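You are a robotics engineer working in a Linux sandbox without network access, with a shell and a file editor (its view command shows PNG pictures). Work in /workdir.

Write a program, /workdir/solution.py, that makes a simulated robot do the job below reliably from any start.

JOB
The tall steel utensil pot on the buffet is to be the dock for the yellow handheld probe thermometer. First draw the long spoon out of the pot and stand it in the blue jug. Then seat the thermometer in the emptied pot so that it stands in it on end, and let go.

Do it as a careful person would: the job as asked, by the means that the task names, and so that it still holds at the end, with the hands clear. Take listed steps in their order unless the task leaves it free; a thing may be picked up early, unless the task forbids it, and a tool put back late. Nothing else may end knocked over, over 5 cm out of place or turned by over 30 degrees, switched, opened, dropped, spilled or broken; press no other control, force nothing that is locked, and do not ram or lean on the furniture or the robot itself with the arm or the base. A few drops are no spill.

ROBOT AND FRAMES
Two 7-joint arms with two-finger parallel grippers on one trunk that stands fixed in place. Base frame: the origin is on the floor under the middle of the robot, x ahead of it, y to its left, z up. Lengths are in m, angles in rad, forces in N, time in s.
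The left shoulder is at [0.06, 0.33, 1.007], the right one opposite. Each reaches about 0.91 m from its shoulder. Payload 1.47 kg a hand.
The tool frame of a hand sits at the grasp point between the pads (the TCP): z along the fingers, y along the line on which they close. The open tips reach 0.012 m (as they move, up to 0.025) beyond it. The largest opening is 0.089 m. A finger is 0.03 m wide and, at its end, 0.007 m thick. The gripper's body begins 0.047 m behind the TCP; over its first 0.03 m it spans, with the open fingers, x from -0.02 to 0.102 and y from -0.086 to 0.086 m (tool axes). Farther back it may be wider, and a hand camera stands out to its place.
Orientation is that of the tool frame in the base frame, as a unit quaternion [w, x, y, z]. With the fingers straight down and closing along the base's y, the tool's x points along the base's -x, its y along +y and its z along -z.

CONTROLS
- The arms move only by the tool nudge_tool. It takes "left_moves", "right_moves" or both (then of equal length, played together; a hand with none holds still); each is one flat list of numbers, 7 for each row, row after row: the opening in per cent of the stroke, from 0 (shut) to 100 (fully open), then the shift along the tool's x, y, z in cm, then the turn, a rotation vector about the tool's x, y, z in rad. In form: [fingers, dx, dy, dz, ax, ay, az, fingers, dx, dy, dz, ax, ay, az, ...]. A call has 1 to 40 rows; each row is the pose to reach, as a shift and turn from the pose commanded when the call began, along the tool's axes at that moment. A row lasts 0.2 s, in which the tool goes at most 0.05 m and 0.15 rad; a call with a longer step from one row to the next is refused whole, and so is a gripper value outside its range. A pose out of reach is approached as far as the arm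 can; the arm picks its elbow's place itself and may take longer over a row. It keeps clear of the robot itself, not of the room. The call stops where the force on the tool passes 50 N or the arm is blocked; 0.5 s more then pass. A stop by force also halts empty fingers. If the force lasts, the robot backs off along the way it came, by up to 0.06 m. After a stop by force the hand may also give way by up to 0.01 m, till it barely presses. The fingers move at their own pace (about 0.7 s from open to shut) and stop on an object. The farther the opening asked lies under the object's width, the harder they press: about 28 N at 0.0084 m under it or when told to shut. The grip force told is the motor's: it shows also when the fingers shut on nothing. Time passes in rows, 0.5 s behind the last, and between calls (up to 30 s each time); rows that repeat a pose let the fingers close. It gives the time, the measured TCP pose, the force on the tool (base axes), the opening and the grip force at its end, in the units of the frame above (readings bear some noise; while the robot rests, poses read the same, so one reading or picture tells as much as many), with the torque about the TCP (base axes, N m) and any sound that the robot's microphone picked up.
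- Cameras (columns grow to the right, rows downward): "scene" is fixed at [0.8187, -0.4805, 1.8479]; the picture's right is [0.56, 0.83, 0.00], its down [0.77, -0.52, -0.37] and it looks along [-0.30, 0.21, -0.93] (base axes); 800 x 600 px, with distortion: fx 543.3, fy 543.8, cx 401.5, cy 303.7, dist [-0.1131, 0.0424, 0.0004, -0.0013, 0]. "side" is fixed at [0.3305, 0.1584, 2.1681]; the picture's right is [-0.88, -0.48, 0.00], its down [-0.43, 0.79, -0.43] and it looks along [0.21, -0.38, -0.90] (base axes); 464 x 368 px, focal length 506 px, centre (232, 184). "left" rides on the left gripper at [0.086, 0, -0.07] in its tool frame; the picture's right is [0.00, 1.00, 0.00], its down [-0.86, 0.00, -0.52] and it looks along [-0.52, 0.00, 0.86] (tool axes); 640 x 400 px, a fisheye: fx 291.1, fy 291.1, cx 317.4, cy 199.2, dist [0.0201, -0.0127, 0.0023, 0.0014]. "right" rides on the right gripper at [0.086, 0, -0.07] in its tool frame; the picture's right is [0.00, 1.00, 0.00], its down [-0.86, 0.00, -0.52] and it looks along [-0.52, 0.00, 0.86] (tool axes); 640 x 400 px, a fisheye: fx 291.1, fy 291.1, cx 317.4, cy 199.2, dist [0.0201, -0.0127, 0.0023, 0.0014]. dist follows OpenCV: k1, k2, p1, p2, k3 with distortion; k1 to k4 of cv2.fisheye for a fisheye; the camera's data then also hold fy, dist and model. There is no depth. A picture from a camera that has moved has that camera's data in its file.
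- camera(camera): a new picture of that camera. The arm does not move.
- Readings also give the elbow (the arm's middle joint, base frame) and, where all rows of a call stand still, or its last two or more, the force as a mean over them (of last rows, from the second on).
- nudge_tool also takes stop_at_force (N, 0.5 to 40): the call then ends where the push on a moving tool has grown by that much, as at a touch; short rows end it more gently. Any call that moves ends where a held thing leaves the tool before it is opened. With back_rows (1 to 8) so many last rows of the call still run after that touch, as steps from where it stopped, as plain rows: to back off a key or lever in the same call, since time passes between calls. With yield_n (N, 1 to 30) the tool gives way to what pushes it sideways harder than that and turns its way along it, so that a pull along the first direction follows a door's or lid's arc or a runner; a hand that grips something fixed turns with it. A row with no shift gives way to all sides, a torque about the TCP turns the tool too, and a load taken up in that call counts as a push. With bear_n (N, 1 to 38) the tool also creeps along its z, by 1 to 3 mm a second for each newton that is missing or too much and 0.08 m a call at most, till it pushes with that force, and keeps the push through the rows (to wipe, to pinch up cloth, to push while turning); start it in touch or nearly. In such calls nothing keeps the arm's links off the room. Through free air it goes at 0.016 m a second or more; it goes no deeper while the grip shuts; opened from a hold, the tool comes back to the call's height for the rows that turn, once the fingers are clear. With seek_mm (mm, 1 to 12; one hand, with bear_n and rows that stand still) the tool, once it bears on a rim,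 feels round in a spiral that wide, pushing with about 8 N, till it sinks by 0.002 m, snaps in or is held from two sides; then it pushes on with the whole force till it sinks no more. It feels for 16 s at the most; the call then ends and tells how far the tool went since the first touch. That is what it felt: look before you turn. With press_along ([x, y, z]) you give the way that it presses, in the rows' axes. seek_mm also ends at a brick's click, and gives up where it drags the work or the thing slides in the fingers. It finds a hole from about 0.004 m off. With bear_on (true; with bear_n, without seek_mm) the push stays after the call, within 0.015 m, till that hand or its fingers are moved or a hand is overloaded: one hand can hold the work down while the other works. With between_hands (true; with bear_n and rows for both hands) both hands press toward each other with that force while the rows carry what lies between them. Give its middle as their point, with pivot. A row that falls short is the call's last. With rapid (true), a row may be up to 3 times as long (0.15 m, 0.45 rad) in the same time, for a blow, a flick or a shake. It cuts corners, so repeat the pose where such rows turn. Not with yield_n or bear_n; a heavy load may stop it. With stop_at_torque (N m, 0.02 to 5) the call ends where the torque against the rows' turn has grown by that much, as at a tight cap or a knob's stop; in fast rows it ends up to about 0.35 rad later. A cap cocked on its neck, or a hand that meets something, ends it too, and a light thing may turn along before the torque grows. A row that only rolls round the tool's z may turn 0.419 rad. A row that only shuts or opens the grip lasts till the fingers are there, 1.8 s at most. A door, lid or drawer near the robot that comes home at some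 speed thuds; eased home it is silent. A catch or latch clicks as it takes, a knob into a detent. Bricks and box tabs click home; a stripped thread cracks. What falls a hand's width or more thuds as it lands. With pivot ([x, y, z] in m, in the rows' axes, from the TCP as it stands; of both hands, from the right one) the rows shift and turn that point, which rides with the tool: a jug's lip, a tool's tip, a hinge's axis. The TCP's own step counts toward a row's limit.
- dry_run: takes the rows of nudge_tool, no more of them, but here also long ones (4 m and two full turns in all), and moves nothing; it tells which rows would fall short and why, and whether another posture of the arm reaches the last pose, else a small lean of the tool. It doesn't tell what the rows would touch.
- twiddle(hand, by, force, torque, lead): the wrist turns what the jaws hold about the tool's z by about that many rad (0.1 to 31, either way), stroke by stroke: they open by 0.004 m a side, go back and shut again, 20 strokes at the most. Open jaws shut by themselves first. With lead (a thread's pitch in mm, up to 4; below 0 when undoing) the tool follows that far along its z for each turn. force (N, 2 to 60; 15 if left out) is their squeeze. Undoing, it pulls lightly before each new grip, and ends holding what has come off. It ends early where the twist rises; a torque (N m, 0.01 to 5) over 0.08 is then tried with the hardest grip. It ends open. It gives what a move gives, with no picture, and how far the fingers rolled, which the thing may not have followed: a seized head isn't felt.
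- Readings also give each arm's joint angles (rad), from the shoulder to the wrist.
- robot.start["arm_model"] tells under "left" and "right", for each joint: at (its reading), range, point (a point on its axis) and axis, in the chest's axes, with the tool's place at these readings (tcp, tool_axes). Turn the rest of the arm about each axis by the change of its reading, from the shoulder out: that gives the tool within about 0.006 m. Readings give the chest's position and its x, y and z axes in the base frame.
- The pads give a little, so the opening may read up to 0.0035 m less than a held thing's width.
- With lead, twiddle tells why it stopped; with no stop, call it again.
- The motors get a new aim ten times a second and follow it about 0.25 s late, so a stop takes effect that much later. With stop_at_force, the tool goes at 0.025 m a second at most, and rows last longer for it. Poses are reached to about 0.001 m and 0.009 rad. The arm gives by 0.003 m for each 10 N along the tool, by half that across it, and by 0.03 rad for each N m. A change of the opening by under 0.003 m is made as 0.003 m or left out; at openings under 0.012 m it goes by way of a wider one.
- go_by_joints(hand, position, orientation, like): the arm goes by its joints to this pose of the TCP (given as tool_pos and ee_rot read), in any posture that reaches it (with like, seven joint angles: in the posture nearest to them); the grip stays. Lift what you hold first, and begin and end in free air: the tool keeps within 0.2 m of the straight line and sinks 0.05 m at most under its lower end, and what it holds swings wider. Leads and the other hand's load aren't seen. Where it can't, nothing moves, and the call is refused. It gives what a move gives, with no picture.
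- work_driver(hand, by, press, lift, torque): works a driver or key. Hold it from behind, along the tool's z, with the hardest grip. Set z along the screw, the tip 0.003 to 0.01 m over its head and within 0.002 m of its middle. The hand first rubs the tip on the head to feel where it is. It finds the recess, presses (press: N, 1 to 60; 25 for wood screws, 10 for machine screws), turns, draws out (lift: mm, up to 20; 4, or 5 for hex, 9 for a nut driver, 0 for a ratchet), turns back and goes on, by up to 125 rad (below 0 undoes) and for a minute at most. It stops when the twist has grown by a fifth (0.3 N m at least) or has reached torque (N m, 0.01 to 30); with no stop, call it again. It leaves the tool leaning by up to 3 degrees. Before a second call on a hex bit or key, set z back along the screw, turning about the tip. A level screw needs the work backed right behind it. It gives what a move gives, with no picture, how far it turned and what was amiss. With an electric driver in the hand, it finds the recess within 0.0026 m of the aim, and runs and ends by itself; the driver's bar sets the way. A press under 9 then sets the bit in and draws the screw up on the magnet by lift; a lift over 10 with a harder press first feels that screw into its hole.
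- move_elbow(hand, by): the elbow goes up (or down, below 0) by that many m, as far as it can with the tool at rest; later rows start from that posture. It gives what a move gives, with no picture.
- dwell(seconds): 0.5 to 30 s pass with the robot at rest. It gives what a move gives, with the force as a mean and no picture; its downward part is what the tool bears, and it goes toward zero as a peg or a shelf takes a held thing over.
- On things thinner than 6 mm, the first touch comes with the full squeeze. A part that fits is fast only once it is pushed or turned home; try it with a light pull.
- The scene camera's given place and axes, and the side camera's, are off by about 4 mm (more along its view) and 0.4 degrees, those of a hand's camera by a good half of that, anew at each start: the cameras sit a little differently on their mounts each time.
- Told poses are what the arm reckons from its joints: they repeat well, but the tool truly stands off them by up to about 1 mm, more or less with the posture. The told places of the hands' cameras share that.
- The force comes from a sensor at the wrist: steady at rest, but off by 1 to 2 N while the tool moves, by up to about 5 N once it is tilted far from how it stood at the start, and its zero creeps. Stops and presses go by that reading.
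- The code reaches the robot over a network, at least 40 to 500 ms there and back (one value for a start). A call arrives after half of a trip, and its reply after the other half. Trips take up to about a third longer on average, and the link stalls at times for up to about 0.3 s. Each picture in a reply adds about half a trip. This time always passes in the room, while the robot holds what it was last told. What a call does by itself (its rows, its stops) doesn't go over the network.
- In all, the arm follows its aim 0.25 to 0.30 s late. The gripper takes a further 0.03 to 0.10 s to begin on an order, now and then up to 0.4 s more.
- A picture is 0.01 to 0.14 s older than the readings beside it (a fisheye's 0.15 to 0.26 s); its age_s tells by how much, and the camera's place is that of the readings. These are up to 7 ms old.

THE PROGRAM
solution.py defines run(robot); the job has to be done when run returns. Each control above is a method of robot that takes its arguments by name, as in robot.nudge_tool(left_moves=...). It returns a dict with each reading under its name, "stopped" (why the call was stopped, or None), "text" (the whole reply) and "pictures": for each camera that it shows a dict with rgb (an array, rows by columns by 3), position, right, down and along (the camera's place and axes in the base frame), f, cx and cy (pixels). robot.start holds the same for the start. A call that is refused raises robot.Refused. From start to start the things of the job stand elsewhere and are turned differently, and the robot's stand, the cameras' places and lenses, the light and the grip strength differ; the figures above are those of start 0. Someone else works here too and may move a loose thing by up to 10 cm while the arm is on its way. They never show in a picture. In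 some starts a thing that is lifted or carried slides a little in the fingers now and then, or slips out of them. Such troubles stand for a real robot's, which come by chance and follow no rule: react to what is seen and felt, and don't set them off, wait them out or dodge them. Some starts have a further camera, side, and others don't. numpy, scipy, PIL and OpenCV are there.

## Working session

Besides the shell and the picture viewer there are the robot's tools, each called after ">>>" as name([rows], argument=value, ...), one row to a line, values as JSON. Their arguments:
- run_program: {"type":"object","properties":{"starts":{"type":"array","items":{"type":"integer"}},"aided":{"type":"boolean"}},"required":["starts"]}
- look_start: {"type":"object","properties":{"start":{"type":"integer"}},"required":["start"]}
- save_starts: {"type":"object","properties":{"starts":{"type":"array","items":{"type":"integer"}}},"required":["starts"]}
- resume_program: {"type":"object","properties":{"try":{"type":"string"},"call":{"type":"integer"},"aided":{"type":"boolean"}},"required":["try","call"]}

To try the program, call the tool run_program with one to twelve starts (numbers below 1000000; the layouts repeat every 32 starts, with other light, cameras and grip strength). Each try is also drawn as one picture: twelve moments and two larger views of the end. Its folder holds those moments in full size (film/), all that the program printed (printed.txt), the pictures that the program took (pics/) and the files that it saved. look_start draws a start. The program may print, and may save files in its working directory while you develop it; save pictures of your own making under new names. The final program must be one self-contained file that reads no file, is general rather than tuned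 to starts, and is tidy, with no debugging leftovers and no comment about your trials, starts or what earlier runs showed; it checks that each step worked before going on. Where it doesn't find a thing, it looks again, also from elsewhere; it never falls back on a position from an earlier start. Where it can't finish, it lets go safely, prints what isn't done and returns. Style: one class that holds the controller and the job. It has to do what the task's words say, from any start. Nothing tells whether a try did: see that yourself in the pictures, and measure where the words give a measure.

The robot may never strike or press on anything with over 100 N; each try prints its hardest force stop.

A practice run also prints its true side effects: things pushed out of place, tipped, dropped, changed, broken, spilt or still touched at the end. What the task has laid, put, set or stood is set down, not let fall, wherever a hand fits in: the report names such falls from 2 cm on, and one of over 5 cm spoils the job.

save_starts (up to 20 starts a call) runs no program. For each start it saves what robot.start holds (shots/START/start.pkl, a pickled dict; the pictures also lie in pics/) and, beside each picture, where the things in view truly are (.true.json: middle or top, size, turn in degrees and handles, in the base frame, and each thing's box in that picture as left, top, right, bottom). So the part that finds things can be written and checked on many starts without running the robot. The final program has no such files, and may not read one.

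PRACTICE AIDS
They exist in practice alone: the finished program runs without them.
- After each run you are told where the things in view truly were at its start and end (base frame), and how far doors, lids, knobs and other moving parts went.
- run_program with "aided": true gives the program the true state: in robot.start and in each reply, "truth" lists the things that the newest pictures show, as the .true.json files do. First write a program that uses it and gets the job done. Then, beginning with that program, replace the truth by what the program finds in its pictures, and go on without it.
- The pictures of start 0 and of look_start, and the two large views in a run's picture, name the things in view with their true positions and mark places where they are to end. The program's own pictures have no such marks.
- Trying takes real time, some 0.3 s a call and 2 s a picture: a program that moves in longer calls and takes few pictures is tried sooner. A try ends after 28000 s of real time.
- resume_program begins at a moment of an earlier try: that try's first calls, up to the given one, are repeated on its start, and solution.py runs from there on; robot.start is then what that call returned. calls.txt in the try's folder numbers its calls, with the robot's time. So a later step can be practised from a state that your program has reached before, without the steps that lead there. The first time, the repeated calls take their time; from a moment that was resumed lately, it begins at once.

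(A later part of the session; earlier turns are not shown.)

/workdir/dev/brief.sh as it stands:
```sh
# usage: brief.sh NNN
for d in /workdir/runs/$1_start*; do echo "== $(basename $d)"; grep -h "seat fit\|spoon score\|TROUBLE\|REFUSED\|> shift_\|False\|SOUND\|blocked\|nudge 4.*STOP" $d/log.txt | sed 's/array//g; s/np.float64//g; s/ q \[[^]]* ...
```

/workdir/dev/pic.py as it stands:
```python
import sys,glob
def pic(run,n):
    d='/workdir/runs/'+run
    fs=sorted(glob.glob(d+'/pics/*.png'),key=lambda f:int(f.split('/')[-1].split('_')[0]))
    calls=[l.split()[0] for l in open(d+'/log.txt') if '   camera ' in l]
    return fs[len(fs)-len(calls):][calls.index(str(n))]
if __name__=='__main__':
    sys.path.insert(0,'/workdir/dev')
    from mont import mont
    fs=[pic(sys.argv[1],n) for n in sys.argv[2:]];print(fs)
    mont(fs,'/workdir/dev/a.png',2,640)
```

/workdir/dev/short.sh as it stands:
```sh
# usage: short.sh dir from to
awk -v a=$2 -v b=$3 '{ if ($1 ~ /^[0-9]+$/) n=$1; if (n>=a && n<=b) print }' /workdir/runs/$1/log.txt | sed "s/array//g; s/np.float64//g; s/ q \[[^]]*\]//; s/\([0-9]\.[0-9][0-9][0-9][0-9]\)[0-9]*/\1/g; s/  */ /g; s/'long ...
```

>>> run_program(starts=[65,66,67,68,69,71,74,75,77,78,80,83], aided=true)

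```text
start 65: the program ran to its end; ended at 163 s after 118 calls; force stops 0; side effects: none; picture: runs/025_start65/film.png
truly, at the start (base frame, m): long spoon middle [0.806, -0.244, 1.02], turned 115.0 degrees; spare jug top [0.504, -0.021, 0.905], turned 20.0 degrees; probe thermometer middle [0.335, -0.378, 0.909], turned 97.0 degrees; utensil pot top [0.821, -0.276, 0.904], turned 95.0 degrees; enamel jug middle [0.483, -0.029, 0.975], turned 20.0 degrees; thermometer button middle [0.345, -0.463, 0.921], slid to -0.0 (shut 0.0, open 0.003); margarine tub lid middle [0.468, 0.169, 0.961], turned -66.0 degrees; bread tongs middle [0.556, -0.392, 0.907], turned -5.0 degrees; margarine tub middle [0.468, 0.169, 0.933], turned -66.0 degrees; cheese slice middle [0.349, 0.189, 0.927], turned 66.0 degrees; bread tongs arm middle [0.561, -0.373, 0.907], turned to -0.0 degrees (shut 0.0, open 14.0); cheese slice middle [0.351, 0.187, 0.918], turned -12.0 degrees; cheese slice middle [0.361, 0.2, 0.921], turned 14.0 degrees; cheese slice middle [0.353, 0.187, 0.909], turned -90.0 degrees; cheese slice middle [0.349, 0.209, 0.924], turned 40.0 degrees; cake cover middle [0.536, -0.624, 0.984], turned -132.0 degrees
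truly, at the end (base frame, m): long spoon middle [0.527, 0.005, 1.02], turned -132.0 degrees; probe thermometer middle [0.85, -0.266, 1.014], turned -164.0 degrees; utensil pot top [0.821, -0.276, 0.904], turned 95.0 degrees; cream cheese tub lid middle [0.468, 0.264, 0.981], turned -75.0 degrees; jam pouch middle [0.591, -0.238, 0.977], turned -96.0 degrees; cheese slice middle [0.349, 0.189, 0.927], turned 66.0 degrees; cheese slice middle [0.349, 0.209, 0.924], turned 40.0 degrees; margarine tub lid middle [0.468, 0.169, 0.961], turned -66.0 degrees; cheese slice middle [0.361, 0.2, 0.921], turned 14.0 degrees; cheese slice middle [0.351, 0.187, 0.918], turned -12.0 degrees; cheese slice middle [0.347, 0.207, 0.915], turned -38.0 degrees; jam pouch middle [0.643, -0.238, 0.977], turned -96.0 degrees; cheese slice middle [0.36, 0.204, 0.912], turned -64.0 degrees; cheese slice middle [0.353, 0.187, 0.909], turned -90.0 degrees; cream cheese tub middle [0.468, 0.264, 0.943], turned -75.0 degrees; cheese platter middle [0.408, 0.204, 0.908], turned -90.0 degrees
truly, parts that move: thermometer button slides from 0 (shut) to 3 (open) mm: -0 at the start, -0 to -0 on the way, -0 at the end; bread tongs arm turns from 0 (shut) to 14 (open) degrees: -0 at the start, -0 to -0 on the way, -0 at the end; bread box lid turns from 0 (shut) to 88 (open) degrees: -0 at the start, -0 to -0 on the way, -0 at the end; toaster lever slides from 0 (shut) to 76 (open) mm: -0 at the start, -0 to -0 on the way, -0 at the end; toaster cancel button slides from 0 (shut) to 2 (open) mm: -0 at the start, -0 to -0 on the way, -0 at the end; toaster browning dial turns from 0 (shut) to 250 (open) degrees: 100 at the start, 100 to 100 on the way, 100 at the end; toaster oven temperature dial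 turns from 0 (shut) to 270 (open) degrees: 0 at the start, 0 to 0 on the way, 0 at the end; toaster oven timer dial turns from 0 (shut) to 270 (open) degrees: -0 at the start, -0 to -0 on the way, -0 at the end

start 66: the program ran to its end; ended at 206 s after 138 calls; force stops 0; side effects: none; picture: runs/025_start66/film.png
truly, at the start (base frame, m): long spoon middle [0.661, -0.108, 1.02], turned 139.0 degrees; spare jug top [0.446, -0.118, 0.905], turned -9.0 degrees; probe thermometer middle [0.361, -0.422, 0.909], turned -113.0 degrees; utensil pot top [0.687, -0.131, 0.904], turned 119.0 degrees; napkin wad middle [0.384, 0.506, 0.983], turned -90.0 degrees; thermometer button middle [0.394, -0.344, 0.921], slid to -0.0 (shut 0.0, open 0.003); napkin wad middle [0.384, 0.523, 0.98], turned -90.0 degrees; napkin wad middle [0.384, 0.54, 0.977], turned -90.0 degrees; napkin wad middle [0.384, 0.558, 0.974], turned -90.0 degrees; enamel jug middle [0.423, -0.115, 0.975], turned -9.0 degrees; sugar sachet middle [0.529, 0.551, 0.972], turned -89.0 degrees; napkin holder middle [0.384, 0.532, 0.97], turned -90.0 degrees; sugar sachet middle [0.529, 0.551, 0.967], turned -90.0 degrees; sugar sachet middle [0.529, 0.551, 0.962], turned -89.0 degrees; sugar sachet middle [0.529, 0.551, 0.957], turned -89.0 degrees; sugar sachet middle [0.575, 0.551, 0.972], turned -91.0 degrees
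truly, at the end (base frame, m): long spoon middle [0.463, -0.086, 1.022], turned -115.0 degrees; spare jug top [0.446, -0.118, 0.905], turned -9.0 degrees; probe thermometer middle [0.715, -0.115, 1.014], turned -152.0 degrees; utensil pot top [0.687, -0.131, 0.904], turned 119.0 degrees; napkin wad middle [0.384, 0.506, 0.983], turned -90.0 degrees; napkin wad middle [0.384, 0.523, 0.98], turned -90.0 degrees; napkin wad middle [0.384, 0.54, 0.977], turned -90.0 degrees; napkin wad middle [0.384, 0.558, 0.974], turned -90.0 degrees; thermometer button middle [0.712, -0.117, 1.099], slid to -0.0 (shut 0.0, open 0.003); enamel jug middle [0.423, -0.115, 0.975], turned -9.0 degrees; napkin holder middle [0.384, 0.532, 0.97], turned -90.0 degrees; jam pouch middle [0.591, -0.339, 0.977], turned -96.0 degrees; jam pouch middle [0.643, -0.339, 0.977], turned -96.0 degrees; sugar sachet middle [0.529, 0.551, 0.972], turned -89.0 degrees; sugar sachet middle [0.529, 0.551, 0.967], turned -90.0 degrees; sugar sachet middle [0.529, 0.551, 0.962], turned -89.0 degrees
truly, parts that move: thermometer button slides from 0 (shut) to 3 (open) mm: -0 at the start, -0 to -0 on the way, -0 at the end; bread tongs arm turns from 0 (shut) to 14 (open) degrees: -0 at the start, -0 to -0 on the way, -0 at the end; toaster lever slides from 0 (shut) to 76 (open) mm: -0 at the start, -0 to -0 on the way, -0 at the end; toaster cancel button slides from 0 (shut) to 2 (open) mm: -0 at the start, -0 to -0 on the way, -0 at the end; toaster browning dial turns from 0 (shut) to 250 (open) degrees: 100 at the start, 100 to 100 on the way, 100 at the end
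trouble: dock_thermometer the thermometer is no longer where it was seen

start 67: the program ran to its end; ended at 171 s after 118 calls; force stops 0; side effects: none; picture: runs/025_start67/film.png
truly, at the start (base frame, m): long spoon middle [0.62, -0.175, 1.02], turned -134.0 degrees; probe thermometer middle [0.428, -0.326, 0.909], turned -40.0 degrees; utensil pot top [0.644, -0.15, 0.904], turned -154.0 degrees; enamel jug middle [0.372, -0.064, 0.975], turned 6.0 degrees; thermometer button middle [0.363, -0.272, 0.921], slid to -0.0 (shut 0.0, open 0.003); cheese slice middle [0.349, 0.139, 0.927], turned 66.0 degrees; margarine tub lid middle [0.468, 0.119, 0.961], turned -66.0 degrees; cheese slice middle [0.351, 0.137, 0.918], turned -12.0 degrees; cheese slice middle [0.349, 0.159, 0.924], turned 40.0 degrees; cheese slice middle [0.361, 0.15, 0.921], turned 14.0 degrees; cheese slice middle [0.353, 0.137, 0.909], turned -90.0 degrees; cheese slice middle [0.347, 0.157, 0.915], turned -38.0 degrees; cheese slice middle [0.36, 0.154, 0.912], turned -64.0 degrees; margarine tub middle [0.468, 0.119, 0.933], turned -66.0 degrees; cream cheese tub lid middle [0.468, 0.214, 0.981], turned -75.0 degrees; cheese platter middle [0.408, 0.154, 0.908], turned -90.0 degrees
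truly, at the end (base frame, m): long spoon middle [0.407, -0.029, 1.021], turned -105.0 degrees; spare jug top [0.395, -0.062, 0.905], turned 6.0 degrees; probe thermometer middle [0.648, -0.149, 1.002], turned -148.0 degrees; utensil pot top [0.644, -0.15, 0.904], turned -154.0 degrees; thermometer button middle [0.672, -0.133, 1.083], slid to -0.0 (shut 0.0, open 0.003); cream cheese tub lid middle [0.468, 0.214, 0.981], turned -75.0 degrees; jam pouch middle [0.591, -0.289, 0.977], turned -96.0 degrees; cheese slice middle [0.349, 0.159, 0.924], turned 40.0 degrees; cheese slice middle [0.349, 0.139, 0.927], turned 66.0 degrees; cheese slice middle [0.361, 0.15, 0.921], turned 14.0 degrees; jam pouch middle [0.643, -0.289, 0.977], turned -96.0 degrees; margarine tub lid middle [0.468, 0.119, 0.961], turned -66.0 degrees; enamel jug middle [0.372, -0.064, 0.975], turned 6.0 degrees; cheese slice middle [0.347, 0.157, 0.915], turned -38.0 degrees; cheese slice middle [0.351, 0.137, 0.918], turned -12.0 degrees; cheese slice middle [0.36, 0.154, 0.912], turned -64.0 degrees
truly, parts that move: thermometer button slides from 0 (shut) to 3 (open) mm: -0 at the start, -0 to -0 on the way, -0 at the end; bread tongs arm turns from 0 (shut) to 14 (open) degrees: -0 at the start, -0 to -0 on the way, -0 at the end; toaster cancel button slides from 0 (shut) to 2 (open) mm: -0 at the start, -0 to -0 on the way, -0 at the end; toaster lever slides from 0 (shut) to 76 (open) mm: -0 at the start, -0 to -0 on the way, -0 at the end; toaster browning dial turns from 0 (shut) to 250 (open) degrees: 100 at the start, 100 to 100 on the way, 100 at the end

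start 68: the program ran to its end; ended at 202 s after 134 calls; force stops 0; side effects: none; picture: runs/025_start68/film.png
truly, at the start (base frame, m): long spoon middle [0.859, -0.121, 1.02], turned 16.0 degrees; spare jug top [0.515, -0.11, 0.905], turned -178.0 degrees; probe thermometer middle [0.344, -0.467, 0.909], turned -92.0 degrees; utensil pot top [0.825, -0.131, 0.904], turned -4.0 degrees; margarine tub lid middle [0.468, 0.169, 0.961], turned -66.0 degrees; cheese slice middle [0.349, 0.189, 0.927], turned 66.0 degrees; margarine tub middle [0.468, 0.169, 0.933], turned -66.0 degrees; cheese slice middle [0.351, 0.187, 0.918], turned -12.0 degrees; cheese slice middle [0.361, 0.2, 0.921], turned 14.0 degrees; cheese slice middle [0.349, 0.209, 0.924], turned 40.0 degrees; cream cheese tub lid middle [0.468, 0.264, 0.981], turned -75.0 degrees; cheese slice middle [0.353, 0.187, 0.909], turned -90.0 degrees; cheese slice middle [0.36, 0.204, 0.912], turned -64.0 degrees; cheese slice middle [0.347, 0.207, 0.915], turned -38.0 degrees; cheese platter middle [0.408, 0.204, 0.908], turned -90.0 degrees; enamel jug middle [0.538, -0.109, 0.975], turned -178.0 degrees
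truly, at the end (base frame, m): long spoon middle [0.543, -0.086, 1.022], turned 47.0 degrees; spare jug top [0.515, -0.11, 0.905], turned -178.0 degrees; probe thermometer middle [0.854, -0.117, 1.014], turned -150.0 degrees; utensil pot top [0.826, -0.132, 0.904], turned -3.0 degrees; cream cheese tub lid middle [0.468, 0.264, 0.981], turned -75.0 degrees; jam pouch middle [0.591, -0.239, 0.977], turned -96.0 degrees; enamel jug middle [0.538, -0.109, 0.975], turned -178.0 degrees; cheese slice middle [0.349, 0.189, 0.927], turned 66.0 degrees; cheese slice middle [0.349, 0.209, 0.924], turned 40.0 degrees; margarine tub lid middle [0.468, 0.169, 0.961], turned -66.0 degrees; cheese slice middle [0.361, 0.2, 0.921], turned 14.0 degrees; cheese slice middle [0.351, 0.187, 0.918], turned -12.0 degrees; cheese slice middle [0.347, 0.207, 0.915], turned -38.0 degrees; cheese slice middle [0.36, 0.204, 0.912], turned -64.0 degrees; jam pouch middle [0.643, -0.239, 0.977], turned -96.0 degrees; cheese slice middle [0.353, 0.187, 0.909], turned -90.0 degrees
truly, parts that move: thermometer button slides from 0 (shut) to 3 (open) mm: -0 at the start, -0 to -0 on the way, -0 at the end; toaster browning dial turns from 0 (shut) to 250 (open) degrees: 100 at the start, 100 to 100 on the way, 100 at the end; toaster cancel button slides from 0 (shut) to 2 (open) mm: -0 at the start, -0 to -0 on the way, -0 at the end; toaster lever slides from 0 (shut) to 76 (open) mm: -0 at the start, -0 to -0 on the way, -0 at the end; bread tongs arm turns from 0 (shut) to 14 (open) degrees: -0 at the start, -0 to -0 on the way, -0 at the end; toaster oven temperature dial turns from 0 (shut) to 270 (open) degrees: 0 at the start, 0 to 0 on the way, 0 at the end; toaster oven timer dial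 turns from 0 (shut) to 270 (open) degrees: -0 at the start, -0 to -0 on the way, -0 at the end; bread box lid turns from 0 (shut) to 88 (open) degrees: -0 at the start, -0 to -0 on the way, -0 at the end

start 69: the program ran to its end; ended at 188 s after 118 calls; force stops 0; side effects: none; picture: runs/025_start69/film.png
truly, at the start (base frame, m): long spoon middle [0.781, -0.31, 1.02], turned -143.0 degrees; spare jug top [0.518, -0.107, 0.905], turned 122.0 degrees; probe thermometer middle [0.282, -0.49, 0.909], turned 91.0 degrees; utensil pot top [0.809, -0.289, 0.904], turned -163.0 degrees; jam pouch middle [0.541, -0.288, 0.977], turned -96.0 degrees; margarine tub lid middle [0.418, 0.119, 0.961], turned -66.0 degrees; bread tongs middle [0.506, -0.442, 0.907], turned -5.0 degrees; bread tongs arm middle [0.511, -0.423, 0.907], turned to -0.0 degrees (shut 0.0, open 14.0); cheese slice middle [0.299, 0.139, 0.927], turned 66.0 degrees; jam pouch middle [0.593, -0.288, 0.977], turned -96.0 degrees; margarine tub middle [0.418, 0.119, 0.933], turned -66.0 degrees; cheese slice middle [0.301, 0.137, 0.918], turned -12.0 degrees; cheese slice middle [0.311, 0.15, 0.921], turned 14.0 degrees; cheese slice middle [0.299, 0.159, 0.924], turned 40.0 degrees; cream cheese tub lid middle [0.418, 0.214, 0.981], turned -75.0 degrees; cheese slice middle [0.303, 0.137, 0.909], turned -90.0 degrees
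truly, at the end (base frame, m): long spoon middle [0.541, -0.081, 1.021], turned -132.0 degrees; spare jug top [0.518, -0.107, 0.905], turned 122.0 degrees; probe thermometer middle [0.839, -0.28, 1.014], turned -161.0 degrees; utensil pot top [0.81, -0.289, 0.904], turned -164.0 degrees; cream cheese tub lid middle [0.418, 0.214, 0.981], turned -75.0 degrees; jam pouch middle [0.541, -0.288, 0.977], turned -96.0 degrees; enamel jug middle [0.53, -0.126, 0.975], turned 122.0 degrees; jam pouch middle [0.593, -0.288, 0.977], turned -96.0 degrees; margarine tub lid middle [0.418, 0.119, 0.961], turned -66.0 degrees; cheese slice middle [0.299, 0.159, 0.924], turned 40.0 degrees; cheese slice middle [0.299, 0.139, 0.927], turned 66.0 degrees; cream cheese tub middle [0.418, 0.214, 0.943], turned -75.0 degrees; cheese slice middle [0.311, 0.15, 0.921], turned 14.0 degrees; cheese slice middle [0.297, 0.157, 0.915], turned -38.0 degrees; cheese slice middle [0.301, 0.137, 0.918], turned -12.0 degrees; cheese slice middle [0.31, 0.154, 0.912], turned -64.0 degrees
truly, parts that move: bread tongs arm turns from 0 (shut) to 14 (open) degrees: -0 at the start, -0 to -0 on the way, -0 at the end; thermometer button slides from 0 (shut) to 3 (open) mm: -0 at the start, -0 to -0 on the way, -0 at the end; bread box lid turns from 0 (shut) to 88 (open) degrees: -0 at the start, -0 to -0 on the way, -0 at the end; toaster lever slides from 0 (shut) to 76 (open) mm: -0 at the start, -0 to -0 on the way, -0 at the end; toaster browning dial turns from 0 (shut) to 250 (open) degrees: 100 at the start, 100 to 100 on the way, 100 at the end; toaster cancel button slides from 0 (shut) to 2 (open) mm: -0 at the start, -0 to -0 on the way, -0 at the end; toaster oven temperature dial turns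 from 0 (shut) to 270 (open) degrees: 0 at the start, 0 to 0 on the way, 0 at the end; toaster oven timer dial turns from 0 (shut) to 270 (open) degrees: -0 at the start, -0 to -0 on the way, -0 at the end

start 71: the program ran to its end; ended at 172 s after 118 calls; force stops 0; side effects: none; picture: runs/025_start71/film.png
truly, at the start (base frame, m): long spoon middle [0.76, -0.126, 1.02], turned 99.0 degrees; spare jug top [0.568, -0.185, 0.905], turned 6.0 degrees; probe thermometer middle [0.45, -0.37, 0.909], turned 11.0 degrees; utensil pot top [0.766, -0.16, 0.904], turned 80.0 degrees; margarine tub lid middle [0.518, 0.069, 0.961], turned -66.0 degrees; cheese slice middle [0.399, 0.089, 0.927], turned 66.0 degrees; cheese slice middle [0.401, 0.087, 0.918], turned -12.0 degrees; cheese slice middle [0.399, 0.109, 0.924], turned 40.0 degrees; cheese slice middle [0.411, 0.1, 0.921], turned 14.0 degrees; cheese slice middle [0.403, 0.087, 0.909], turned -90.0 degrees; cheese slice middle [0.397, 0.107, 0.915], turned -38.0 degrees; cheese slice middle [0.41, 0.104, 0.912], turned -64.0 degrees; margarine tub middle [0.518, 0.069, 0.933], turned -66.0 degrees; cream cheese tub lid middle [0.518, 0.164, 0.981], turned -75.0 degrees; cheese platter middle [0.458, 0.104, 0.908], turned -90.0 degrees; cream cheese tub middle [0.518, 0.164, 0.943], turned -75.0 degrees
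truly, at the end (base frame, m): long spoon middle [0.596, -0.163, 1.02], turned 32.0 degrees; spare jug top [0.568, -0.185, 0.905], turned 6.0 degrees; probe thermometer middle [0.784, -0.136, 1.013], turned -117.0 degrees; utensil pot top [0.766, -0.16, 0.904], turned 80.0 degrees; enamel jug middle [0.545, -0.187, 0.975], turned 6.0 degrees; cream cheese tub lid middle [0.518, 0.164, 0.981], turned -75.0 degrees; jam pouch middle [0.641, -0.338, 0.977], turned -96.0 degrees; thermometer button middle [0.781, -0.137, 1.099], slid to -0.0 (shut 0.0, open 0.003); cheese slice middle [0.399, 0.109, 0.924], turned 40.0 degrees; cheese slice middle [0.399, 0.089, 0.927], turned 66.0 degrees; cheese slice middle [0.411, 0.1, 0.921], turned 14.0 degrees; cheese slice middle [0.397, 0.107, 0.915], turned -38.0 degrees; cheese slice middle [0.401, 0.087, 0.918], turned -12.0 degrees; cheese slice middle [0.41, 0.104, 0.912], turned -64.0 degrees; jam pouch middle [0.693, -0.338, 0.977], turned -96.0 degrees; cheese slice middle [0.403, 0.087, 0.909], turned -90.0 degrees
truly, parts that move: thermometer button slides from 0 (shut) to 3 (open) mm: -0 at the start, -0 to -0 on the way, -0 at the end; toaster cancel button slides from 0 (shut) to 2 (open) mm: -0 at the start, -0 to -0 on the way, -0 at the end; toaster lever slides from 0 (shut) to 76 (open) mm: -0 at the start, -0 to -0 on the way, -0 at the end; toaster browning dial turns from 0 (shut) to 250 (open) degrees: 100 at the start, 100 to 100 on the way, 100 at the end; bread tongs arm turns from 0 (shut) to 14 (open) degrees: -0 at the start, -0 to -0 on the way, -0 at the end

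start 74: the program ran to its end; ended at 298 s after 187 calls; force stops 0; side effects: none; picture: runs/025_start74/film.png
truly, at the start (base frame, m): long spoon middle [0.668, -0.107, 1.02], turned -174.0 degrees; spare jug top [0.453, -0.207, 0.905], turned 12.0 degrees; probe thermometer middle [0.387, -0.416, 0.909], turned -173.0 degrees; utensil pot top [0.703, -0.103, 0.904], turned 166.0 degrees; cheese slice middle [0.349, 0.089, 0.927], turned 66.0 degrees; margarine tub lid middle [0.468, 0.069, 0.961], turned -66.0 degrees; cheese slice middle [0.349, 0.109, 0.924], turned 40.0 degrees; enamel jug middle [0.431, -0.211, 0.975], turned 12.0 degrees; cheese slice middle [0.351, 0.087, 0.918], turned -12.0 degrees; cream cheese tub lid middle [0.468, 0.164, 0.981], turned -75.0 degrees; cheese slice middle [0.361, 0.1, 0.921], turned 14.0 degrees; cheese slice middle [0.347, 0.107, 0.915], turned -38.0 degrees; cheese slice middle [0.353, 0.087, 0.909], turned -90.0 degrees; cheese slice middle [0.36, 0.104, 0.912], turned -64.0 degrees; margarine tub middle [0.468, 0.069, 0.933], turned -66.0 degrees; cheese platter middle [0.408, 0.104, 0.908], turned -90.0 degrees
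truly, at the end (base frame, m): long spoon middle [0.473, -0.178, 1.021], turned -121.0 degrees; spare jug top [0.453, -0.207, 0.905], turned 12.0 degrees; probe thermometer middle [0.722, -0.079, 1.014], turned -126.0 degrees; utensil pot top [0.703, -0.103, 0.904], turned 166.0 degrees; enamel jug middle [0.431, -0.211, 0.975], turned 12.0 degrees; cream cheese tub lid middle [0.468, 0.164, 0.981], turned -75.0 degrees; thermometer button middle [0.719, -0.082, 1.099], slid to -0.0 (shut 0.0, open 0.003); jam pouch middle [0.591, -0.339, 0.977], turned -96.0 degrees; cheese slice middle [0.349, 0.109, 0.924], turned 40.0 degrees; cheese slice middle [0.349, 0.089, 0.927], turned 66.0 degrees; jam pouch middle [0.643, -0.339, 0.977], turned -96.0 degrees; cheese slice middle [0.361, 0.1, 0.921], turned 14.0 degrees; cheese slice middle [0.347, 0.107, 0.915], turned -38.0 degrees; cream cheese tub middle [0.468, 0.164, 0.943], turned -75.0 degrees; margarine tub lid middle [0.468, 0.069, 0.961], turned -66.0 degrees; cheese slice middle [0.351, 0.087, 0.918], turned -12.0 degrees
truly, parts that move: thermometer button slides from 0 (shut) to 3 (open) mm: -0 at the start, -0 to -0 on the way, -0 at the end; toaster lever slides from 0 (shut) to 76 (open) mm: -0 at the start, -0 to -0 on the way, -0 at the end; toaster cancel button slides from 0 (shut) to 2 (open) mm: -0 at the start, -0 to -0 on the way, -0 at the end; toaster browning dial turns from 0 (shut) to 250 (open) degrees: 100 at the start, 100 to 100 on the way, 100 at the end; bread tongs arm turns from 0 (shut) to 14 (open) degrees: -0 at the start, -0 to -0 on the way, -0 at the end
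trouble: dock_thermometer the held thing slipped out of the fingers
trouble: dock_thermometer the held thing slipped out of the fingers

start 75: the program ran to its end; ended at 192 s after 118 calls; force stops 0; side effects: none; picture: runs/025_start75/film.png
truly, at the start (base frame, m): long spoon middle [0.64, -0.117, 1.02], turned -151.0 degrees; spare jug top [0.515, -0.069, 0.905], turned 4.0 degrees; probe thermometer middle [0.325, -0.359, 0.909], turned 55.0 degrees; utensil pot top [0.67, -0.1, 0.904], turned -171.0 degrees; margarine tub lid middle [0.418, 0.119, 0.961], turned -66.0 degrees; enamel jug middle [0.492, -0.071, 0.975], turned 4.0 degrees; margarine tub middle [0.418, 0.119, 0.933], turned -66.0 degrees; cream cheese tub lid middle [0.418, 0.214, 0.981], turned -75.0 degrees; cheese slice middle [0.299, 0.139, 0.927], turned 66.0 degrees; cheese slice middle [0.311, 0.15, 0.921], turned 14.0 degrees; cheese slice middle [0.301, 0.137, 0.918], turned -12.0 degrees; cheese slice middle [0.299, 0.159, 0.924], turned 40.0 degrees; cheese slice middle [0.303, 0.137, 0.909], turned -90.0 degrees; cream cheese tub middle [0.418, 0.214, 0.943], turned -75.0 degrees; cheese platter middle [0.358, 0.154, 0.908], turned -90.0 degrees; cheese slice middle [0.31, 0.154, 0.912], turned -64.0 degrees
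truly, at the end (base frame, m): long spoon middle [0.538, -0.042, 1.021], turned -133.0 degrees; spare jug top [0.515, -0.069, 0.905], turned 4.0 degrees; probe thermometer middle [0.699, -0.082, 1.014], turned -158.0 degrees; utensil pot top [0.672, -0.1, 0.904], turned -169.0 degrees; cream cheese tub lid middle [0.418, 0.214, 0.981], turned -75.0 degrees; jam pouch middle [0.541, -0.288, 0.977], turned -96.0 degrees; thermometer button middle [0.695, -0.086, 1.099], slid to -0.0 (shut 0.0, open 0.003); jam pouch middle [0.593, -0.288, 0.977], turned -96.0 degrees; margarine tub lid middle [0.418, 0.119, 0.961], turned -66.0 degrees; cheese slice middle [0.299, 0.159, 0.924], turned 40.0 degrees; cheese slice middle [0.299, 0.139, 0.927], turned 66.0 degrees; cream cheese tub middle [0.418, 0.214, 0.943], turned -75.0 degrees; cheese slice middle [0.311, 0.15, 0.921], turned 14.0 degrees; enamel jug middle [0.493, -0.071, 0.975], turned 4.0 degrees; cheese slice middle [0.297, 0.157, 0.915], turned -38.0 degrees; cheese slice middle [0.301, 0.137, 0.918], turned -12.0 degrees
truly, parts that move: thermometer button slides from 0 (shut) to 3 (open) mm: -0 at the start, -0 to -0 on the way, -0 at the end; toaster lever slides from 0 (shut) to 76 (open) mm: -0 at the start, -0 to -0 on the way, -0 at the end; toaster cancel button slides from 0 (shut) to 2 (open) mm: -0 at the start, -0 to -0 on the way, -0 at the end; toaster browning dial turns from 0 (shut) to 250 (open) degrees: 100 at the start, 100 to 100 on the way, 100 at the end; bread tongs arm turns from 0 (shut) to 14 (open) degrees: -0 at the start, -0 to -0 on the way, -0 at the end; toaster oven temperature dial turns from 0 (shut) to 270 (open) degrees: 0 at the start, 0 to 0 on the way, 0 at the end

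start 77: the program ran to its end; ended at 227 s after 157 calls; force stops 0; side effects: none; picture: runs/025_start77/film.png
truly, at the start (base frame, m): long spoon middle [0.803, -0.321, 1.02], turned 20.0 degrees; spare jug top [0.42, -0.203, 0.905], turned -19.0 degrees; probe thermometer middle [0.349, -0.368, 0.909], turned -22.0 degrees; utensil pot top [0.77, -0.333, 0.904], turned 0.0 degrees; thermometer button middle [0.27, -0.337, 0.921], slid to -0.0 (shut 0.0, open 0.003); margarine tub lid middle [0.418, 0.069, 0.961], turned -66.0 degrees; enamel jug middle [0.399, -0.196, 0.975], turned -19.0 degrees; cheese slice middle [0.299, 0.089, 0.927], turned 66.0 degrees; cream cheese tub lid middle [0.418, 0.164, 0.981], turned -75.0 degrees; cheese slice middle [0.301, 0.087, 0.918], turned -12.0 degrees; margarine tub middle [0.418, 0.069, 0.933], turned -66.0 degrees; cheese slice middle [0.311, 0.1, 0.921], turned 14.0 degrees; cheese slice middle [0.299, 0.109, 0.924], turned 40.0 degrees; cheese slice middle [0.303, 0.087, 0.909], turned -90.0 degrees; cheese slice middle [0.297, 0.107, 0.915], turned -38.0 degrees; cheese slice middle [0.31, 0.104, 0.912], turned -64.0 degrees
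truly, at the end (base frame, m): long spoon middle [0.434, -0.17, 1.021], turned 66.0 degrees; spare jug top [0.42, -0.203, 0.905], turned -19.0 degrees; probe thermometer middle [0.801, -0.324, 1.014], turned -160.0 degrees; utensil pot top [0.77, -0.333, 0.904], turned 0.0 degrees; enamel jug middle [0.399, -0.196, 0.975], turned -19.0 degrees; cream cheese tub lid middle [0.418, 0.164, 0.981], turned -75.0 degrees; jam pouch middle [0.541, -0.338, 0.977], turned -96.0 degrees; jam pouch middle [0.593, -0.338, 0.977], turned -96.0 degrees; cream cheese tub middle [0.418, 0.164, 0.943], turned -75.0 degrees; margarine tub lid middle [0.418, 0.069, 0.961], turned -66.0 degrees; cheese slice middle [0.299, 0.109, 0.924], turned 40.0 degrees; cheese slice middle [0.299, 0.089, 0.927], turned 66.0 degrees; cheese slice middle [0.311, 0.1, 0.921], turned 14.0 degrees; jam pouch middle [0.645, -0.338, 0.977], turned -96.0 degrees; cheese slice middle [0.297, 0.107, 0.915], turned -38.0 degrees; thermometer button middle [0.797, -0.325, 1.099], slid to -0.0 (shut 0.0, open 0.003)
truly, parts that move: thermometer button slides from 0 (shut) to 3 (open) mm: -0 at the start, -0 to -0 on the way, -0 at the end; bread tongs arm turns from 0 (shut) to 14 (open) degrees: -0 at the start, -0 to -0 on the way, -0 at the end; bread box lid turns from 0 (shut) to 88 (open) degrees: -0 at the start, -0 to -0 on the way, -0 at the end; toaster lever slides from 0 (shut) to 76 (open) mm: -0 at the start, -0 to -0 on the way, -0 at the end; toaster browning dial turns from 0 (shut) to 250 (open) degrees: 100 at the start, 100 to 100 on the way, 100 at the end; toaster cancel button slides from 0 (shut) to 2 (open) mm: -0 at the start, -0 to -0 on the way, -0 at the end
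trouble: dock_thermometer the thermometer is no longer where it was seen

start 78: the program ran to its end; ended at 210 s after 133 calls; force stops 0; side effects: none; picture: runs/025_start78/film.png
truly, at the start (base frame, m): long spoon middle [0.611, -0.188, 1.02], turned -138.0 degrees; spare jug top [0.441, -0.215, 0.905], turned -20.0 degrees; probe thermometer middle [0.348, -0.446, 0.909], turned -93.0 degrees; cheese slice middle [0.349, 0.089, 0.927], turned 66.0 degrees; margarine tub lid middle [0.468, 0.069, 0.961], turned -66.0 degrees; cheese slice middle [0.351, 0.087, 0.918], turned -12.0 degrees; cheese slice middle [0.361, 0.1, 0.921], turned 14.0 degrees; cheese slice middle [0.349, 0.109, 0.924], turned 40.0 degrees; cheese slice middle [0.353, 0.087, 0.909], turned -90.0 degrees; enamel jug middle [0.42, -0.207, 0.975], turned -20.0 degrees; cheese slice middle [0.347, 0.107, 0.915], turned -38.0 degrees; cheese slice middle [0.36, 0.104, 0.912], turned -64.0 degrees; thermometer button middle [0.352, -0.361, 0.921], slid to -0.0 (shut 0.0, open 0.003); margarine tub middle [0.468, 0.069, 0.933], turned -66.0 degrees; cheese platter middle [0.408, 0.104, 0.908], turned -90.0 degrees; jam pouch middle [0.591, -0.339, 0.977], turned -96.0 degrees
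truly, at the end (base frame, m): long spoon middle [0.456, -0.183, 1.021], turned -119.0 degrees; spare jug top [0.441, -0.215, 0.905], turned -20.0 degrees; probe thermometer middle [0.655, -0.139, 1.014], turned -127.0 degrees; thermometer button middle [0.653, -0.143, 1.099], slid to -0.0 (shut 0.0, open 0.003); enamel jug middle [0.42, -0.207, 0.975], turned -20.0 degrees; cream cheese tub lid middle [0.468, 0.164, 0.981], turned -75.0 degrees; jam pouch middle [0.591, -0.339, 0.977], turned -96.0 degrees; utensil pot middle [0.637, -0.164, 0.98], turned -158.0 degrees; cheese slice middle [0.349, 0.109, 0.924], turned 40.0 degrees; cheese slice middle [0.349, 0.089, 0.927], turned 66.0 degrees; jam pouch middle [0.643, -0.339, 0.977], turned -96.0 degrees; cheese slice middle [0.361, 0.1, 0.921], turned 14.0 degrees; cheese slice middle [0.347, 0.107, 0.915], turned -38.0 degrees; cream cheese tub middle [0.468, 0.164, 0.943], turned -75.0 degrees; cheese slice middle [0.351, 0.087, 0.918], turned -12.0 degrees; margarine tub lid middle [0.468, 0.069, 0.961], turned -66.0 degrees
truly, parts that move: thermometer button slides from 0 (shut) to 3 (open) mm: -0 at the start, -0 to -0 on the way, -0 at the end; bread tongs arm turns from 0 (shut) to 14 (open) degrees: -0 at the start, -0 to -0 on the way, -0 at the end; toaster cancel button slides from 0 (shut) to 2 (open) mm: -0 at the start, -0 to -0 on the way, -0 at the end; toaster lever slides from 0 (shut) to 76 (open) mm: -0 at the start, -0 to -0 on the way, -0 at the end; toaster browning dial turns from 0 (shut) to 250 (open) degrees: 100 at the start, 100 to 100 on the way, 100 at the end

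start 80: the program ran to its end; ended at 269 s after 157 calls; force stops 0; side effects: none; picture: runs/025_start80/film.png
truly, at the start (base frame, m): long spoon middle [0.831, -0.294, 1.02], turned -71.0 degrees; probe thermometer middle [0.363, -0.405, 0.909], turned -12.0 degrees; utensil pot top [0.82, -0.261, 0.904], turned -91.0 degrees; thermometer button middle [0.28, -0.388, 0.921], slid to -0.0 (shut 0.0, open 0.003); margarine tub lid middle [0.418, 0.069, 0.961], turned -66.0 degrees; jam pouch middle [0.541, -0.338, 0.977], turned -96.0 degrees; cheese slice middle [0.299, 0.089, 0.927], turned 66.0 degrees; enamel jug middle [0.45, -0.124, 0.975], turned -138.0 degrees; cream cheese tub lid middle [0.418, 0.164, 0.981], turned -75.0 degrees; bread tongs middle [0.506, -0.492, 0.907], turned -5.0 degrees; cheese slice middle [0.301, 0.087, 0.918], turned -12.0 degrees; margarine tub middle [0.418, 0.069, 0.933], turned -66.0 degrees; bread tongs arm middle [0.511, -0.473, 0.907], turned to -0.0 degrees (shut 0.0, open 14.0); cheese slice middle [0.311, 0.1, 0.921], turned 14.0 degrees; cheese slice middle [0.299, 0.109, 0.924], turned 40.0 degrees; cheese slice middle [0.303, 0.087, 0.909], turned -90.0 degrees
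truly, at the end (base frame, m): long spoon middle [0.447, -0.106, 1.021], turned 67.0 degrees; spare jug top [0.433, -0.139, 0.905], turned -138.0 degrees; probe thermometer middle [0.849, -0.251, 1.014], turned -159.0 degrees; utensil pot top [0.82, -0.261, 0.904], turned -91.0 degrees; cream cheese tub lid middle [0.418, 0.164, 0.981], turned -75.0 degrees; enamel jug middle [0.45, -0.124, 0.975], turned -138.0 degrees; jam pouch middle [0.541, -0.338, 0.977], turned -96.0 degrees; jam pouch middle [0.593, -0.338, 0.977], turned -96.0 degrees; cream cheese tub middle [0.418, 0.164, 0.943], turned -75.0 degrees; margarine tub lid middle [0.418, 0.069, 0.961], turned -66.0 degrees; cheese slice middle [0.299, 0.109, 0.924], turned 40.0 degrees; cheese slice middle [0.299, 0.089, 0.927], turned 66.0 degrees; cheese slice middle [0.311, 0.1, 0.921], turned 14.0 degrees; jam pouch middle [0.645, -0.338, 0.977], turned -96.0 degrees; cheese slice middle [0.297, 0.107, 0.915], turned -38.0 degrees; cheese slice middle [0.301, 0.087, 0.918], turned -12.0 degrees
truly, parts that move: thermometer button slides from 0 (shut) to 3 (open) mm: -0 at the start, -0 to -0 on the way, -0 at the end; bread tongs arm turns from 0 (shut) to 14 (open) degrees: -0 at the start, -0 to -0 on the way, -0 at the end; toaster browning dial turns from 0 (shut) to 250 (open) degrees: 100 at the start, 100 to 100 on the way, 100 at the end; toaster lever slides from 0 (shut) to 76 (open) mm: -0 at the start, -0 to -0 on the way, -0 at the end; toaster cancel button slides from 0 (shut) to 2 (open) mm: -0 at the start, -0 to -0 on the way, -0 at the end; bread box lid turns from 0 (shut) to 88 (open) degrees: -0 at the start, -0 to -0 on the way, -0 at the end
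trouble: dock_thermometer the thermometer is no longer where it was seen

start 83: the program ran to its end; ended at 171 s after 118 calls; force stops 0; side effects: none; picture: runs/025_start83/film.png
truly, at the start (base frame, m): long spoon middle [0.619, -0.108, 1.02], turned -145.0 degrees; spare jug top [0.353, -0.119, 0.905], turned 137.0 degrees; probe thermometer middle [0.292, -0.379, 0.909], turned 103.0 degrees; utensil pot top [0.648, -0.088, 0.904], turned -165.0 degrees; cake cover middle [0.486, -0.674, 0.984], turned -132.0 degrees; thermometer button middle [0.312, -0.461, 0.921], slid to -0.0 (shut 0.0, open 0.003); bread tongs middle [0.506, -0.442, 0.907], turned -5.0 degrees; bread tongs arm middle [0.511, -0.423, 0.907], turned to -0.0 degrees (shut 0.0, open 14.0); banana bread piece middle [0.527, -0.59, 0.925], turned -131.0 degrees; margarine tub lid middle [0.418, 0.119, 0.961], turned -66.0 degrees; enamel jug middle [0.37, -0.135, 0.975], turned 137.0 degrees; banana bread piece middle [0.486, -0.635, 0.925], turned -135.0 degrees; jam pouch middle [0.541, -0.289, 0.977], turned -96.0 degrees; banana bread piece middle [0.446, -0.679, 0.925], turned -133.0 degrees; cheese slice middle [0.299, 0.139, 0.927], turned 66.0 degrees; cream cheese tub lid middle [0.418, 0.214, 0.981], turned -75.0 degrees
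truly, at the end (base frame, m): long spoon middle [0.36, -0.084, 1.021], turned -96.0 degrees; spare jug top [0.353, -0.119, 0.905], turned 137.0 degrees; probe thermometer middle [0.675, -0.071, 1.014], turned -144.0 degrees; utensil pot top [0.648, -0.089, 0.904], turned -166.0 degrees; cream cheese tub lid middle [0.418, 0.214, 0.981], turned -75.0 degrees; thermometer button middle [0.672, -0.073, 1.099], slid to -0.0 (shut 0.0, open 0.003); jam pouch middle [0.541, -0.289, 0.977], turned -96.0 degrees; jam pouch middle [0.593, -0.289, 0.977], turned -96.0 degrees; enamel jug middle [0.37, -0.135, 0.975], turned 137.0 degrees; margarine tub lid middle [0.418, 0.119, 0.961], turned -66.0 degrees; cheese slice middle [0.299, 0.159, 0.924], turned 40.0 degrees; cheese slice middle [0.299, 0.139, 0.927], turned 66.0 degrees; cream cheese tub middle [0.418, 0.214, 0.943], turned -75.0 degrees; cheese slice middle [0.311, 0.15, 0.921], turned 14.0 degrees; cheese slice middle [0.297, 0.157, 0.915], turned -38.0 degrees; cheese slice middle [0.301, 0.137, 0.918], turned -12.0 degrees
truly, parts that move: thermometer button slides from 0 (shut) to 3 (open) mm: -0 at the start, -0 to -0 on the way, -0 at the end; bread tongs arm turns from 0 (shut) to 14 (open) degrees: -0 at the start, -0 to -0 on the way, -0 at the end; bread box lid turns from 0 (shut) to 88 (open) degrees: -0 at the start, -0 to -0 on the way, -0 at the end; toaster lever slides from 0 (shut) to 76 (open) mm: -0 at the start, -0 to -0 on the way, -0 at the end; toaster cancel button slides from 0 (shut) to 2 (open) mm: -0 at the start, -0 to -0 on the way, -0 at the end; toaster browning dial turns from 0 (shut) to 250 (open) degrees: 100 at the start, 100 to 100 on the way, 100 at the end; toaster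 oven temperature dial turns from 0 (shut) to 270 (open) degrees: 0 at the start, 0 to 0 on the way, 0 at the end
```

```bash
cd /workdir; sh dev/brief.sh 025 | grep -v "camera right" | sed 's/from .* res/res/' | tr '\n' ' ' | sed 's/==/\n/g; s/spoon score/ss/g; s/ next [0-9.]*//g; s/TROUBLE dock_thermometer//g'; echo; python3 dev/inhand.py 025; sh dev/short.sh 025_start67 90 104 200
```

```text
 025_start65 ss 0.608  ss 0.593  seat fit [-0.175 0.001 0.091 ] 68.651 res 0.630 
 025_start66 ss 0.306  ss 0.424  < still_lies [] False  the thermometer is no longer where it was seen seat fit [-0.173 0.000 0.088] 69.385 res 0.412 
 025_start67 ss 0.452  ss 0.461  seat fit [-0.176 0.001 0.095] 69.376 res 0.240 
 025_start68 ss 0.361  ss 0.523  seat fit [-0.175 0.004 0.087] 69.548 res 0.290 seat fit [-0.177 0.004 0.089] 69.293 res 0.365 seat fit [-0.186 0.004 0.091] 70.062 res 0.470 
 025_start69 ss 0.513  ss 0.594  seat fit [-0.179 0. 0.102] 65.960 res 0.512 
 025_start71 ss 0.560  ss 0.590  seat fit [-0.173 -0.000 0.097] 68.353 res 0.373 
 025_start74 ss 0.513  ss 0.583  > shift_thermometer []  the held thing slipped out of the fingers > shift_thermometer []  the held thing slipped out of the fingers > shift_thermometer [] seat fit [-0.164 0.001 0.108 ] 63.337 res 0.610 
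 025_start75 ss 0.543  ss 0.548  seat fit [-0.175 0.000 0.085] 69.828 res 0.549 
 025_start77 ss 0.380  ss 0.525  > shift_thermometer [] < still_lies [] False  the thermometer is no longer where it was seen > shift_thermometer [] seat fit [-0.175 -0.000 0.091 ] 69.319 res 0.384 
 025_start78 ss 0.453  ss 0.547  > shift_thermometer [] seat fit [-0.174 -0. 0.084] 70.123 res 0.389 
 025_start80 ss 0.501  ss 0.484  > shift_thermometer [] < still_lies [] False  the thermometer is no longer where it was seen > shift_thermometer [] seat fit [-0.175 0.001 0.089] 69.705 res 0.342 
 025_start83 ss 0.459  ss 0.566  seat fit [-0.177 0.002 0.094 ] 69.677 res 0.498 
025_start65 [-73  -2  49] p69 tilt 90 | [-73  -3  49] p64 tilt 85 [0.0319, 26.9] => 85
025_start66 [-72  -2  49] p70 tilt 90 | [-72  -2  49] p65 tilt 85 [0.032, 27.3] => 85
025_start67 [-73  -2  48] p70 tilt 90 | [-74  -2  48] p65 tilt 85 [0.032, 27.5] => 63
025_start68 [-83  -3  53] p69 tilt 89 | [-86  -1  54] p66 tilt 86 [0.032, 27.4] => 86
025_start69 [-78  -3  58] p70 tilt 93 | [-78  -2  59] p62 tilt 85 [0.032, 27.2] => 85
025_start71 [-76  -1  51] p69 tilt 90 | [-76  -1  52] p64 tilt 85 [0.032, 27.2] => 84
025_start74 [-69  -2  60] p70 tilt 96 | [-69  -2  59] p59 tilt 85 [0.032, 24.3] => 85
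025_start75 [-72  -1  48] p70 tilt 90 | [-72  -1  49] p66 tilt 86 [0.0321, 27.4] => 85
025_start77 [-73  -2  48] p70 tilt 90 | [-73  -2  49] p65 tilt 85 [0.032, 27.9] => 85
025_start78 [-68   0  48] p69 tilt 90 | [-69  -1  48] p66 tilt 86 [0.0321, 25.4] => 86
025_start80 [-71  -2  48] p70 tilt 90 | [-71  -1  48] p66 tilt 86 [0.032, 26.9] => 85
025_start83 [-76  -1  50] p70 tilt 90 | [-76  -1  50] p66 tilt 86 [0.0318, 25.2] => 85
90 nudge t 129.4 [0.4351, -0.0688, 1.3592] F [-0.9, 0.3, -3.1] gap 0.032 27.9 
92 camera right [(S, [0.407, -0.029, 1.021], -105.0, 10), (T, [0.452, -0.058, 1.274], 173.0, 90)]
seat fit [-0.1765 0.0019 0.0953] 69.3762 from [-0.1763 0.0003 0.0861] 70.1068 res 0.2403
< find_rims ['pot'] [(0.67, ([ 0.6508, -0.1483])), (0.25, ([ 0.5385, -0.1333]))]
< locate ['pot'] (([ 0.6475, -0.152 , 1.06 ]), (0.5385))
93 nudge t 133.9 [0.623, -0.1639, 1.2943] F [-0.9, 0.1, -2.6] gap 0.032 27.7 
94 nudge 4 t 141.1 [0.6457, -0.1511, 1.1334] F [-1.0, 0.3, -2.7] gap 0.032 27.5 
> over_vessel []
96 camera right [(S, [0.407, -0.029, 1.021], -105.0, 10), (T, [0.656, -0.144, 1.046], -153.0, 85)]
< over_vessel [] True
97 nudge t 144.1 [0.6558, -0.1443, 1.1222] F [-0.7, 0.2, -2.7] gap 0.032 27.5 
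> touch_down []
98 nudge 2 t 147.4 [0.6561, -0.1451, 1.1008] F [-0.8, 0.1, -1.4] gap 0.032 27.5 STOP stopped in row 13 (right hand): the force on the tool changed by as much as was asked; the commanded pose now lies 
99 nudge 2 t 148.6 [0.656, -0.1453, 1.1008] F [-0.9, -0.2, -1.0] gap 0.032 27.6 STOP stopped in row 3 (right hand): the force on the tool changed by as much as was asked; the commanded pose now lies o
> release []
100 nudge t 149.8 [0.6561, -0.1454, 1.1008] F [-0.6, -0.1, -1.7] gap 0.0541 0.0 
101 nudge t 151.5 [0.6018, -0.178, 1.1297] F [-1.0, -0.2, -2.1] gap 0.0541 0.0 
> locate ['pot']
102 nudge t 152.7 [0.6017, -0.1781, 1.2141] F [-0.6, 0.2, -1.9] gap 0.0541 0.0 
103 nudge t 154.2 [0.6017, -0.1778, 1.2145] F [-0.6, 0.1, -2.1] gap 0.089 0.2 
104 go_by t 156.1 [0.5099, -0.234, 1.2753] F [-0.2, -0.2, -1.7] gap 0.089 0.1 
```

```bash
cd /workdir; sh dev/short.sh 025_start68 88 116 150 | grep -v "^> \|find_rims"
```

```text
88 nudge t 126.1 [0.3731, -0.38, 0.9556] F [0.4, -0.2, -0.5] gap 0.032 27.1 
< take_thermometer [] True
89 nudge t 128.8 [0.3726, -0.3797, 1.1862] F [0.9, -0.1, -0.9] gap 0.032 27.2 
90 nudge t 134.3 [0.6184, -0.0425, 1.3608] F [0.3, 0.4, -0.3] gap 0.032 27.5 
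92 camera right [(S, [0.543, -0.086, 1.022], 47.0, 6), (T, [0.637, -0.032, 1.273], -47.0, 90)]
seat fit [-0.1757 0.0047 0.0878] 69.5487 from [-0.1765 0.0006 0.0867] 69.9716 res 0.2901
93 nudge t 139.8 [0.4536, -0.2611, 1.3599] F [0.5, 0.5, -0.4] gap 0.032 27.5 
95 camera right [(S, [0.543, -0.086, 1.022], 47.0, 6), (T, [0.474, -0.256, 1.272], -115.0, 90)]
96 camera scene [(S, [0.543, -0.086, 1.022], 47.0, 6), (T, [0.474, -0.256, 1.272], -114.0, 90)]
97 camera side [(S, [0.543, -0.086, 1.022], 47.0, 6), (T, [0.474, -0.256, 1.272], -114.0, 90)]
98 nudge t 146.6 [0.6283, -0.0465, 1.3606] F [0.6, 0.2, 0.1] gap 0.032 27.1 
100 camera right [(S, [0.543, -0.086, 1.022], 47.0, 6), (T, [0.645, -0.037, 1.269], -140.0, 89)]
seat fit [-0.1778 0.0044 0.0894] 69.2934 from [-0.1757 0.0047 0.0878] 69.5487 res 0.3658
101 nudge t 152.1 [0.4366, -0.4672, 1.3608] F [0.8, 0.7, -0.2] gap 0.032 27.0 
103 camera right [(S, [0.543, -0.086, 1.022], 47.0, 6), (T, [0.456, -0.473, 1.27], 162.0, 89)]
104 camera scene [(S, [0.543, -0.086, 1.022], 47.0, 6), (T, [0.456, -0.473, 1.27], 162.0, 89)]
105 camera side [(S, [0.543, -0.086, 1.022], 47.0, 6), (T, [0.456, -0.473, 1.27], 162.0, 89)]
106 nudge t 159.2 [0.786, -0.3586, 1.3631] F [0.6, 0.5, -0.4] gap 0.032 26.9 
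108 camera right [(S, [0.543, -0.086, 1.022], 47.0, 6), (T, [0.803, -0.348, 1.267], -146.0, 89)]
seat fit [-0.1863 0.0046 0.0913] 70.0626 from [-0.1778 0.0044 0.0894] 69.2934 res 0.4700
< locate ['pot'] (([ 0.8288, -0.1364, 1.06 ]), (0.4910))
109 nudge t 163.9 [0.8075, -0.1425, 1.3018] F [0.0, 0.5, 0.8] gap 0.032 27.0 
110 nudge 4 t 171.2 [0.8313, -0.1303, 1.1412] F [0.4, 0.4, 0.2] gap 0.032 27.4 
112 camera right [(S, [0.543, -0.086, 1.022], 47.0, 6), (T, [0.844, -0.124, 1.041], -148.0, 86)]
< over_vessel [] True
113 nudge t 174.4 [0.841, -0.1246, 1.1289] F [0.8, 0.3, 0.0] gap 0.032 27.0 
114 nudge 2 t 177.0 [0.8415, -0.1255, 1.1139] F [0.0, 0.2, 0.5] gap 0.032 27.6 STOP stopped in row 9 (right hand): the force on the tool changed by as
115 nudge 2 t 178.3 [0.8412, -0.1243, 1.1141] F [0.7, 0.0, 1.5] gap 0.032 27.0 STOP stopped in row 3 (right hand): the force on the tool changed by as
116 nudge t 179.6 [0.8413, -0.1243, 1.1142] F [0.5, 0.1, 0.7] gap 0.0541 0.1 
```

```bash
cd /workdir; sh dev/short.sh 025_start68 91 108 150 | grep "find_rims"; for d in runs/025_* runs/024_*; do grep -A1 "seat fit" $d/log.txt | grep find_rims | sed 's/.*\] \[(\([0-9.]*\),.*/\1/' | tr '\n' ' '; echo -n "| "; done; python3 dev/pic.py 025_start68 92 108
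```

```text
< find_rims ['pot'] [(0.38, ([ 0.8288, -0.1325])), (0.23, ([ 0.7176, -0.1429]))]
< find_rims ['pot'] [(0.41, ([ 0.8362, -0.1415])), (0.29, ([ 0.7982, -0.7391]))]
< find_rims ['pot'] [(0.46, ([ 0.8225, -0.1292])), (0.28, ([ 0.3933, -0.7545]))]
< find_rims ['pot'] [(0.54, ([ 0.8168, -0.1229])), (0.29, ([ 0.5505, -0.5417]))]
< find_rims ['pot'] [(0.4, ([ 0.8295, -0.1381])), (0.26, ([ 0.7249, -0.1421]))]
< find_rims ['pot'] [(0.4, ([ 0.8296, -0.1351])), (0.26, ([ 0.511 , -0.3953]))]
< find_rims ['pot'] [(0.46, ([ 0.8226, -0.1291]))]
< find_rims ['pot'] [(0.54, ([ 0.8193, -0.1247])), (0.23, ([ 0.4618, -0.6437]))]
< find_rims ['pot'] [(0.62, ([ 0.8292, -0.1337])), (0.25, ([ 0.7747, -0.0012]))]
0.69 | 0.61 | 0.67 | 0.38 0.4 0.62 | 0.65 | 0.64 | 0.52 | 0.56 | 0.51 | 0.61 | 0.53 | 0.61 | | | | | | | ['/workdir/runs/025_start68/pics/111_right.png', '/workdir/runs/025_start68/pics/128_right.png']
```

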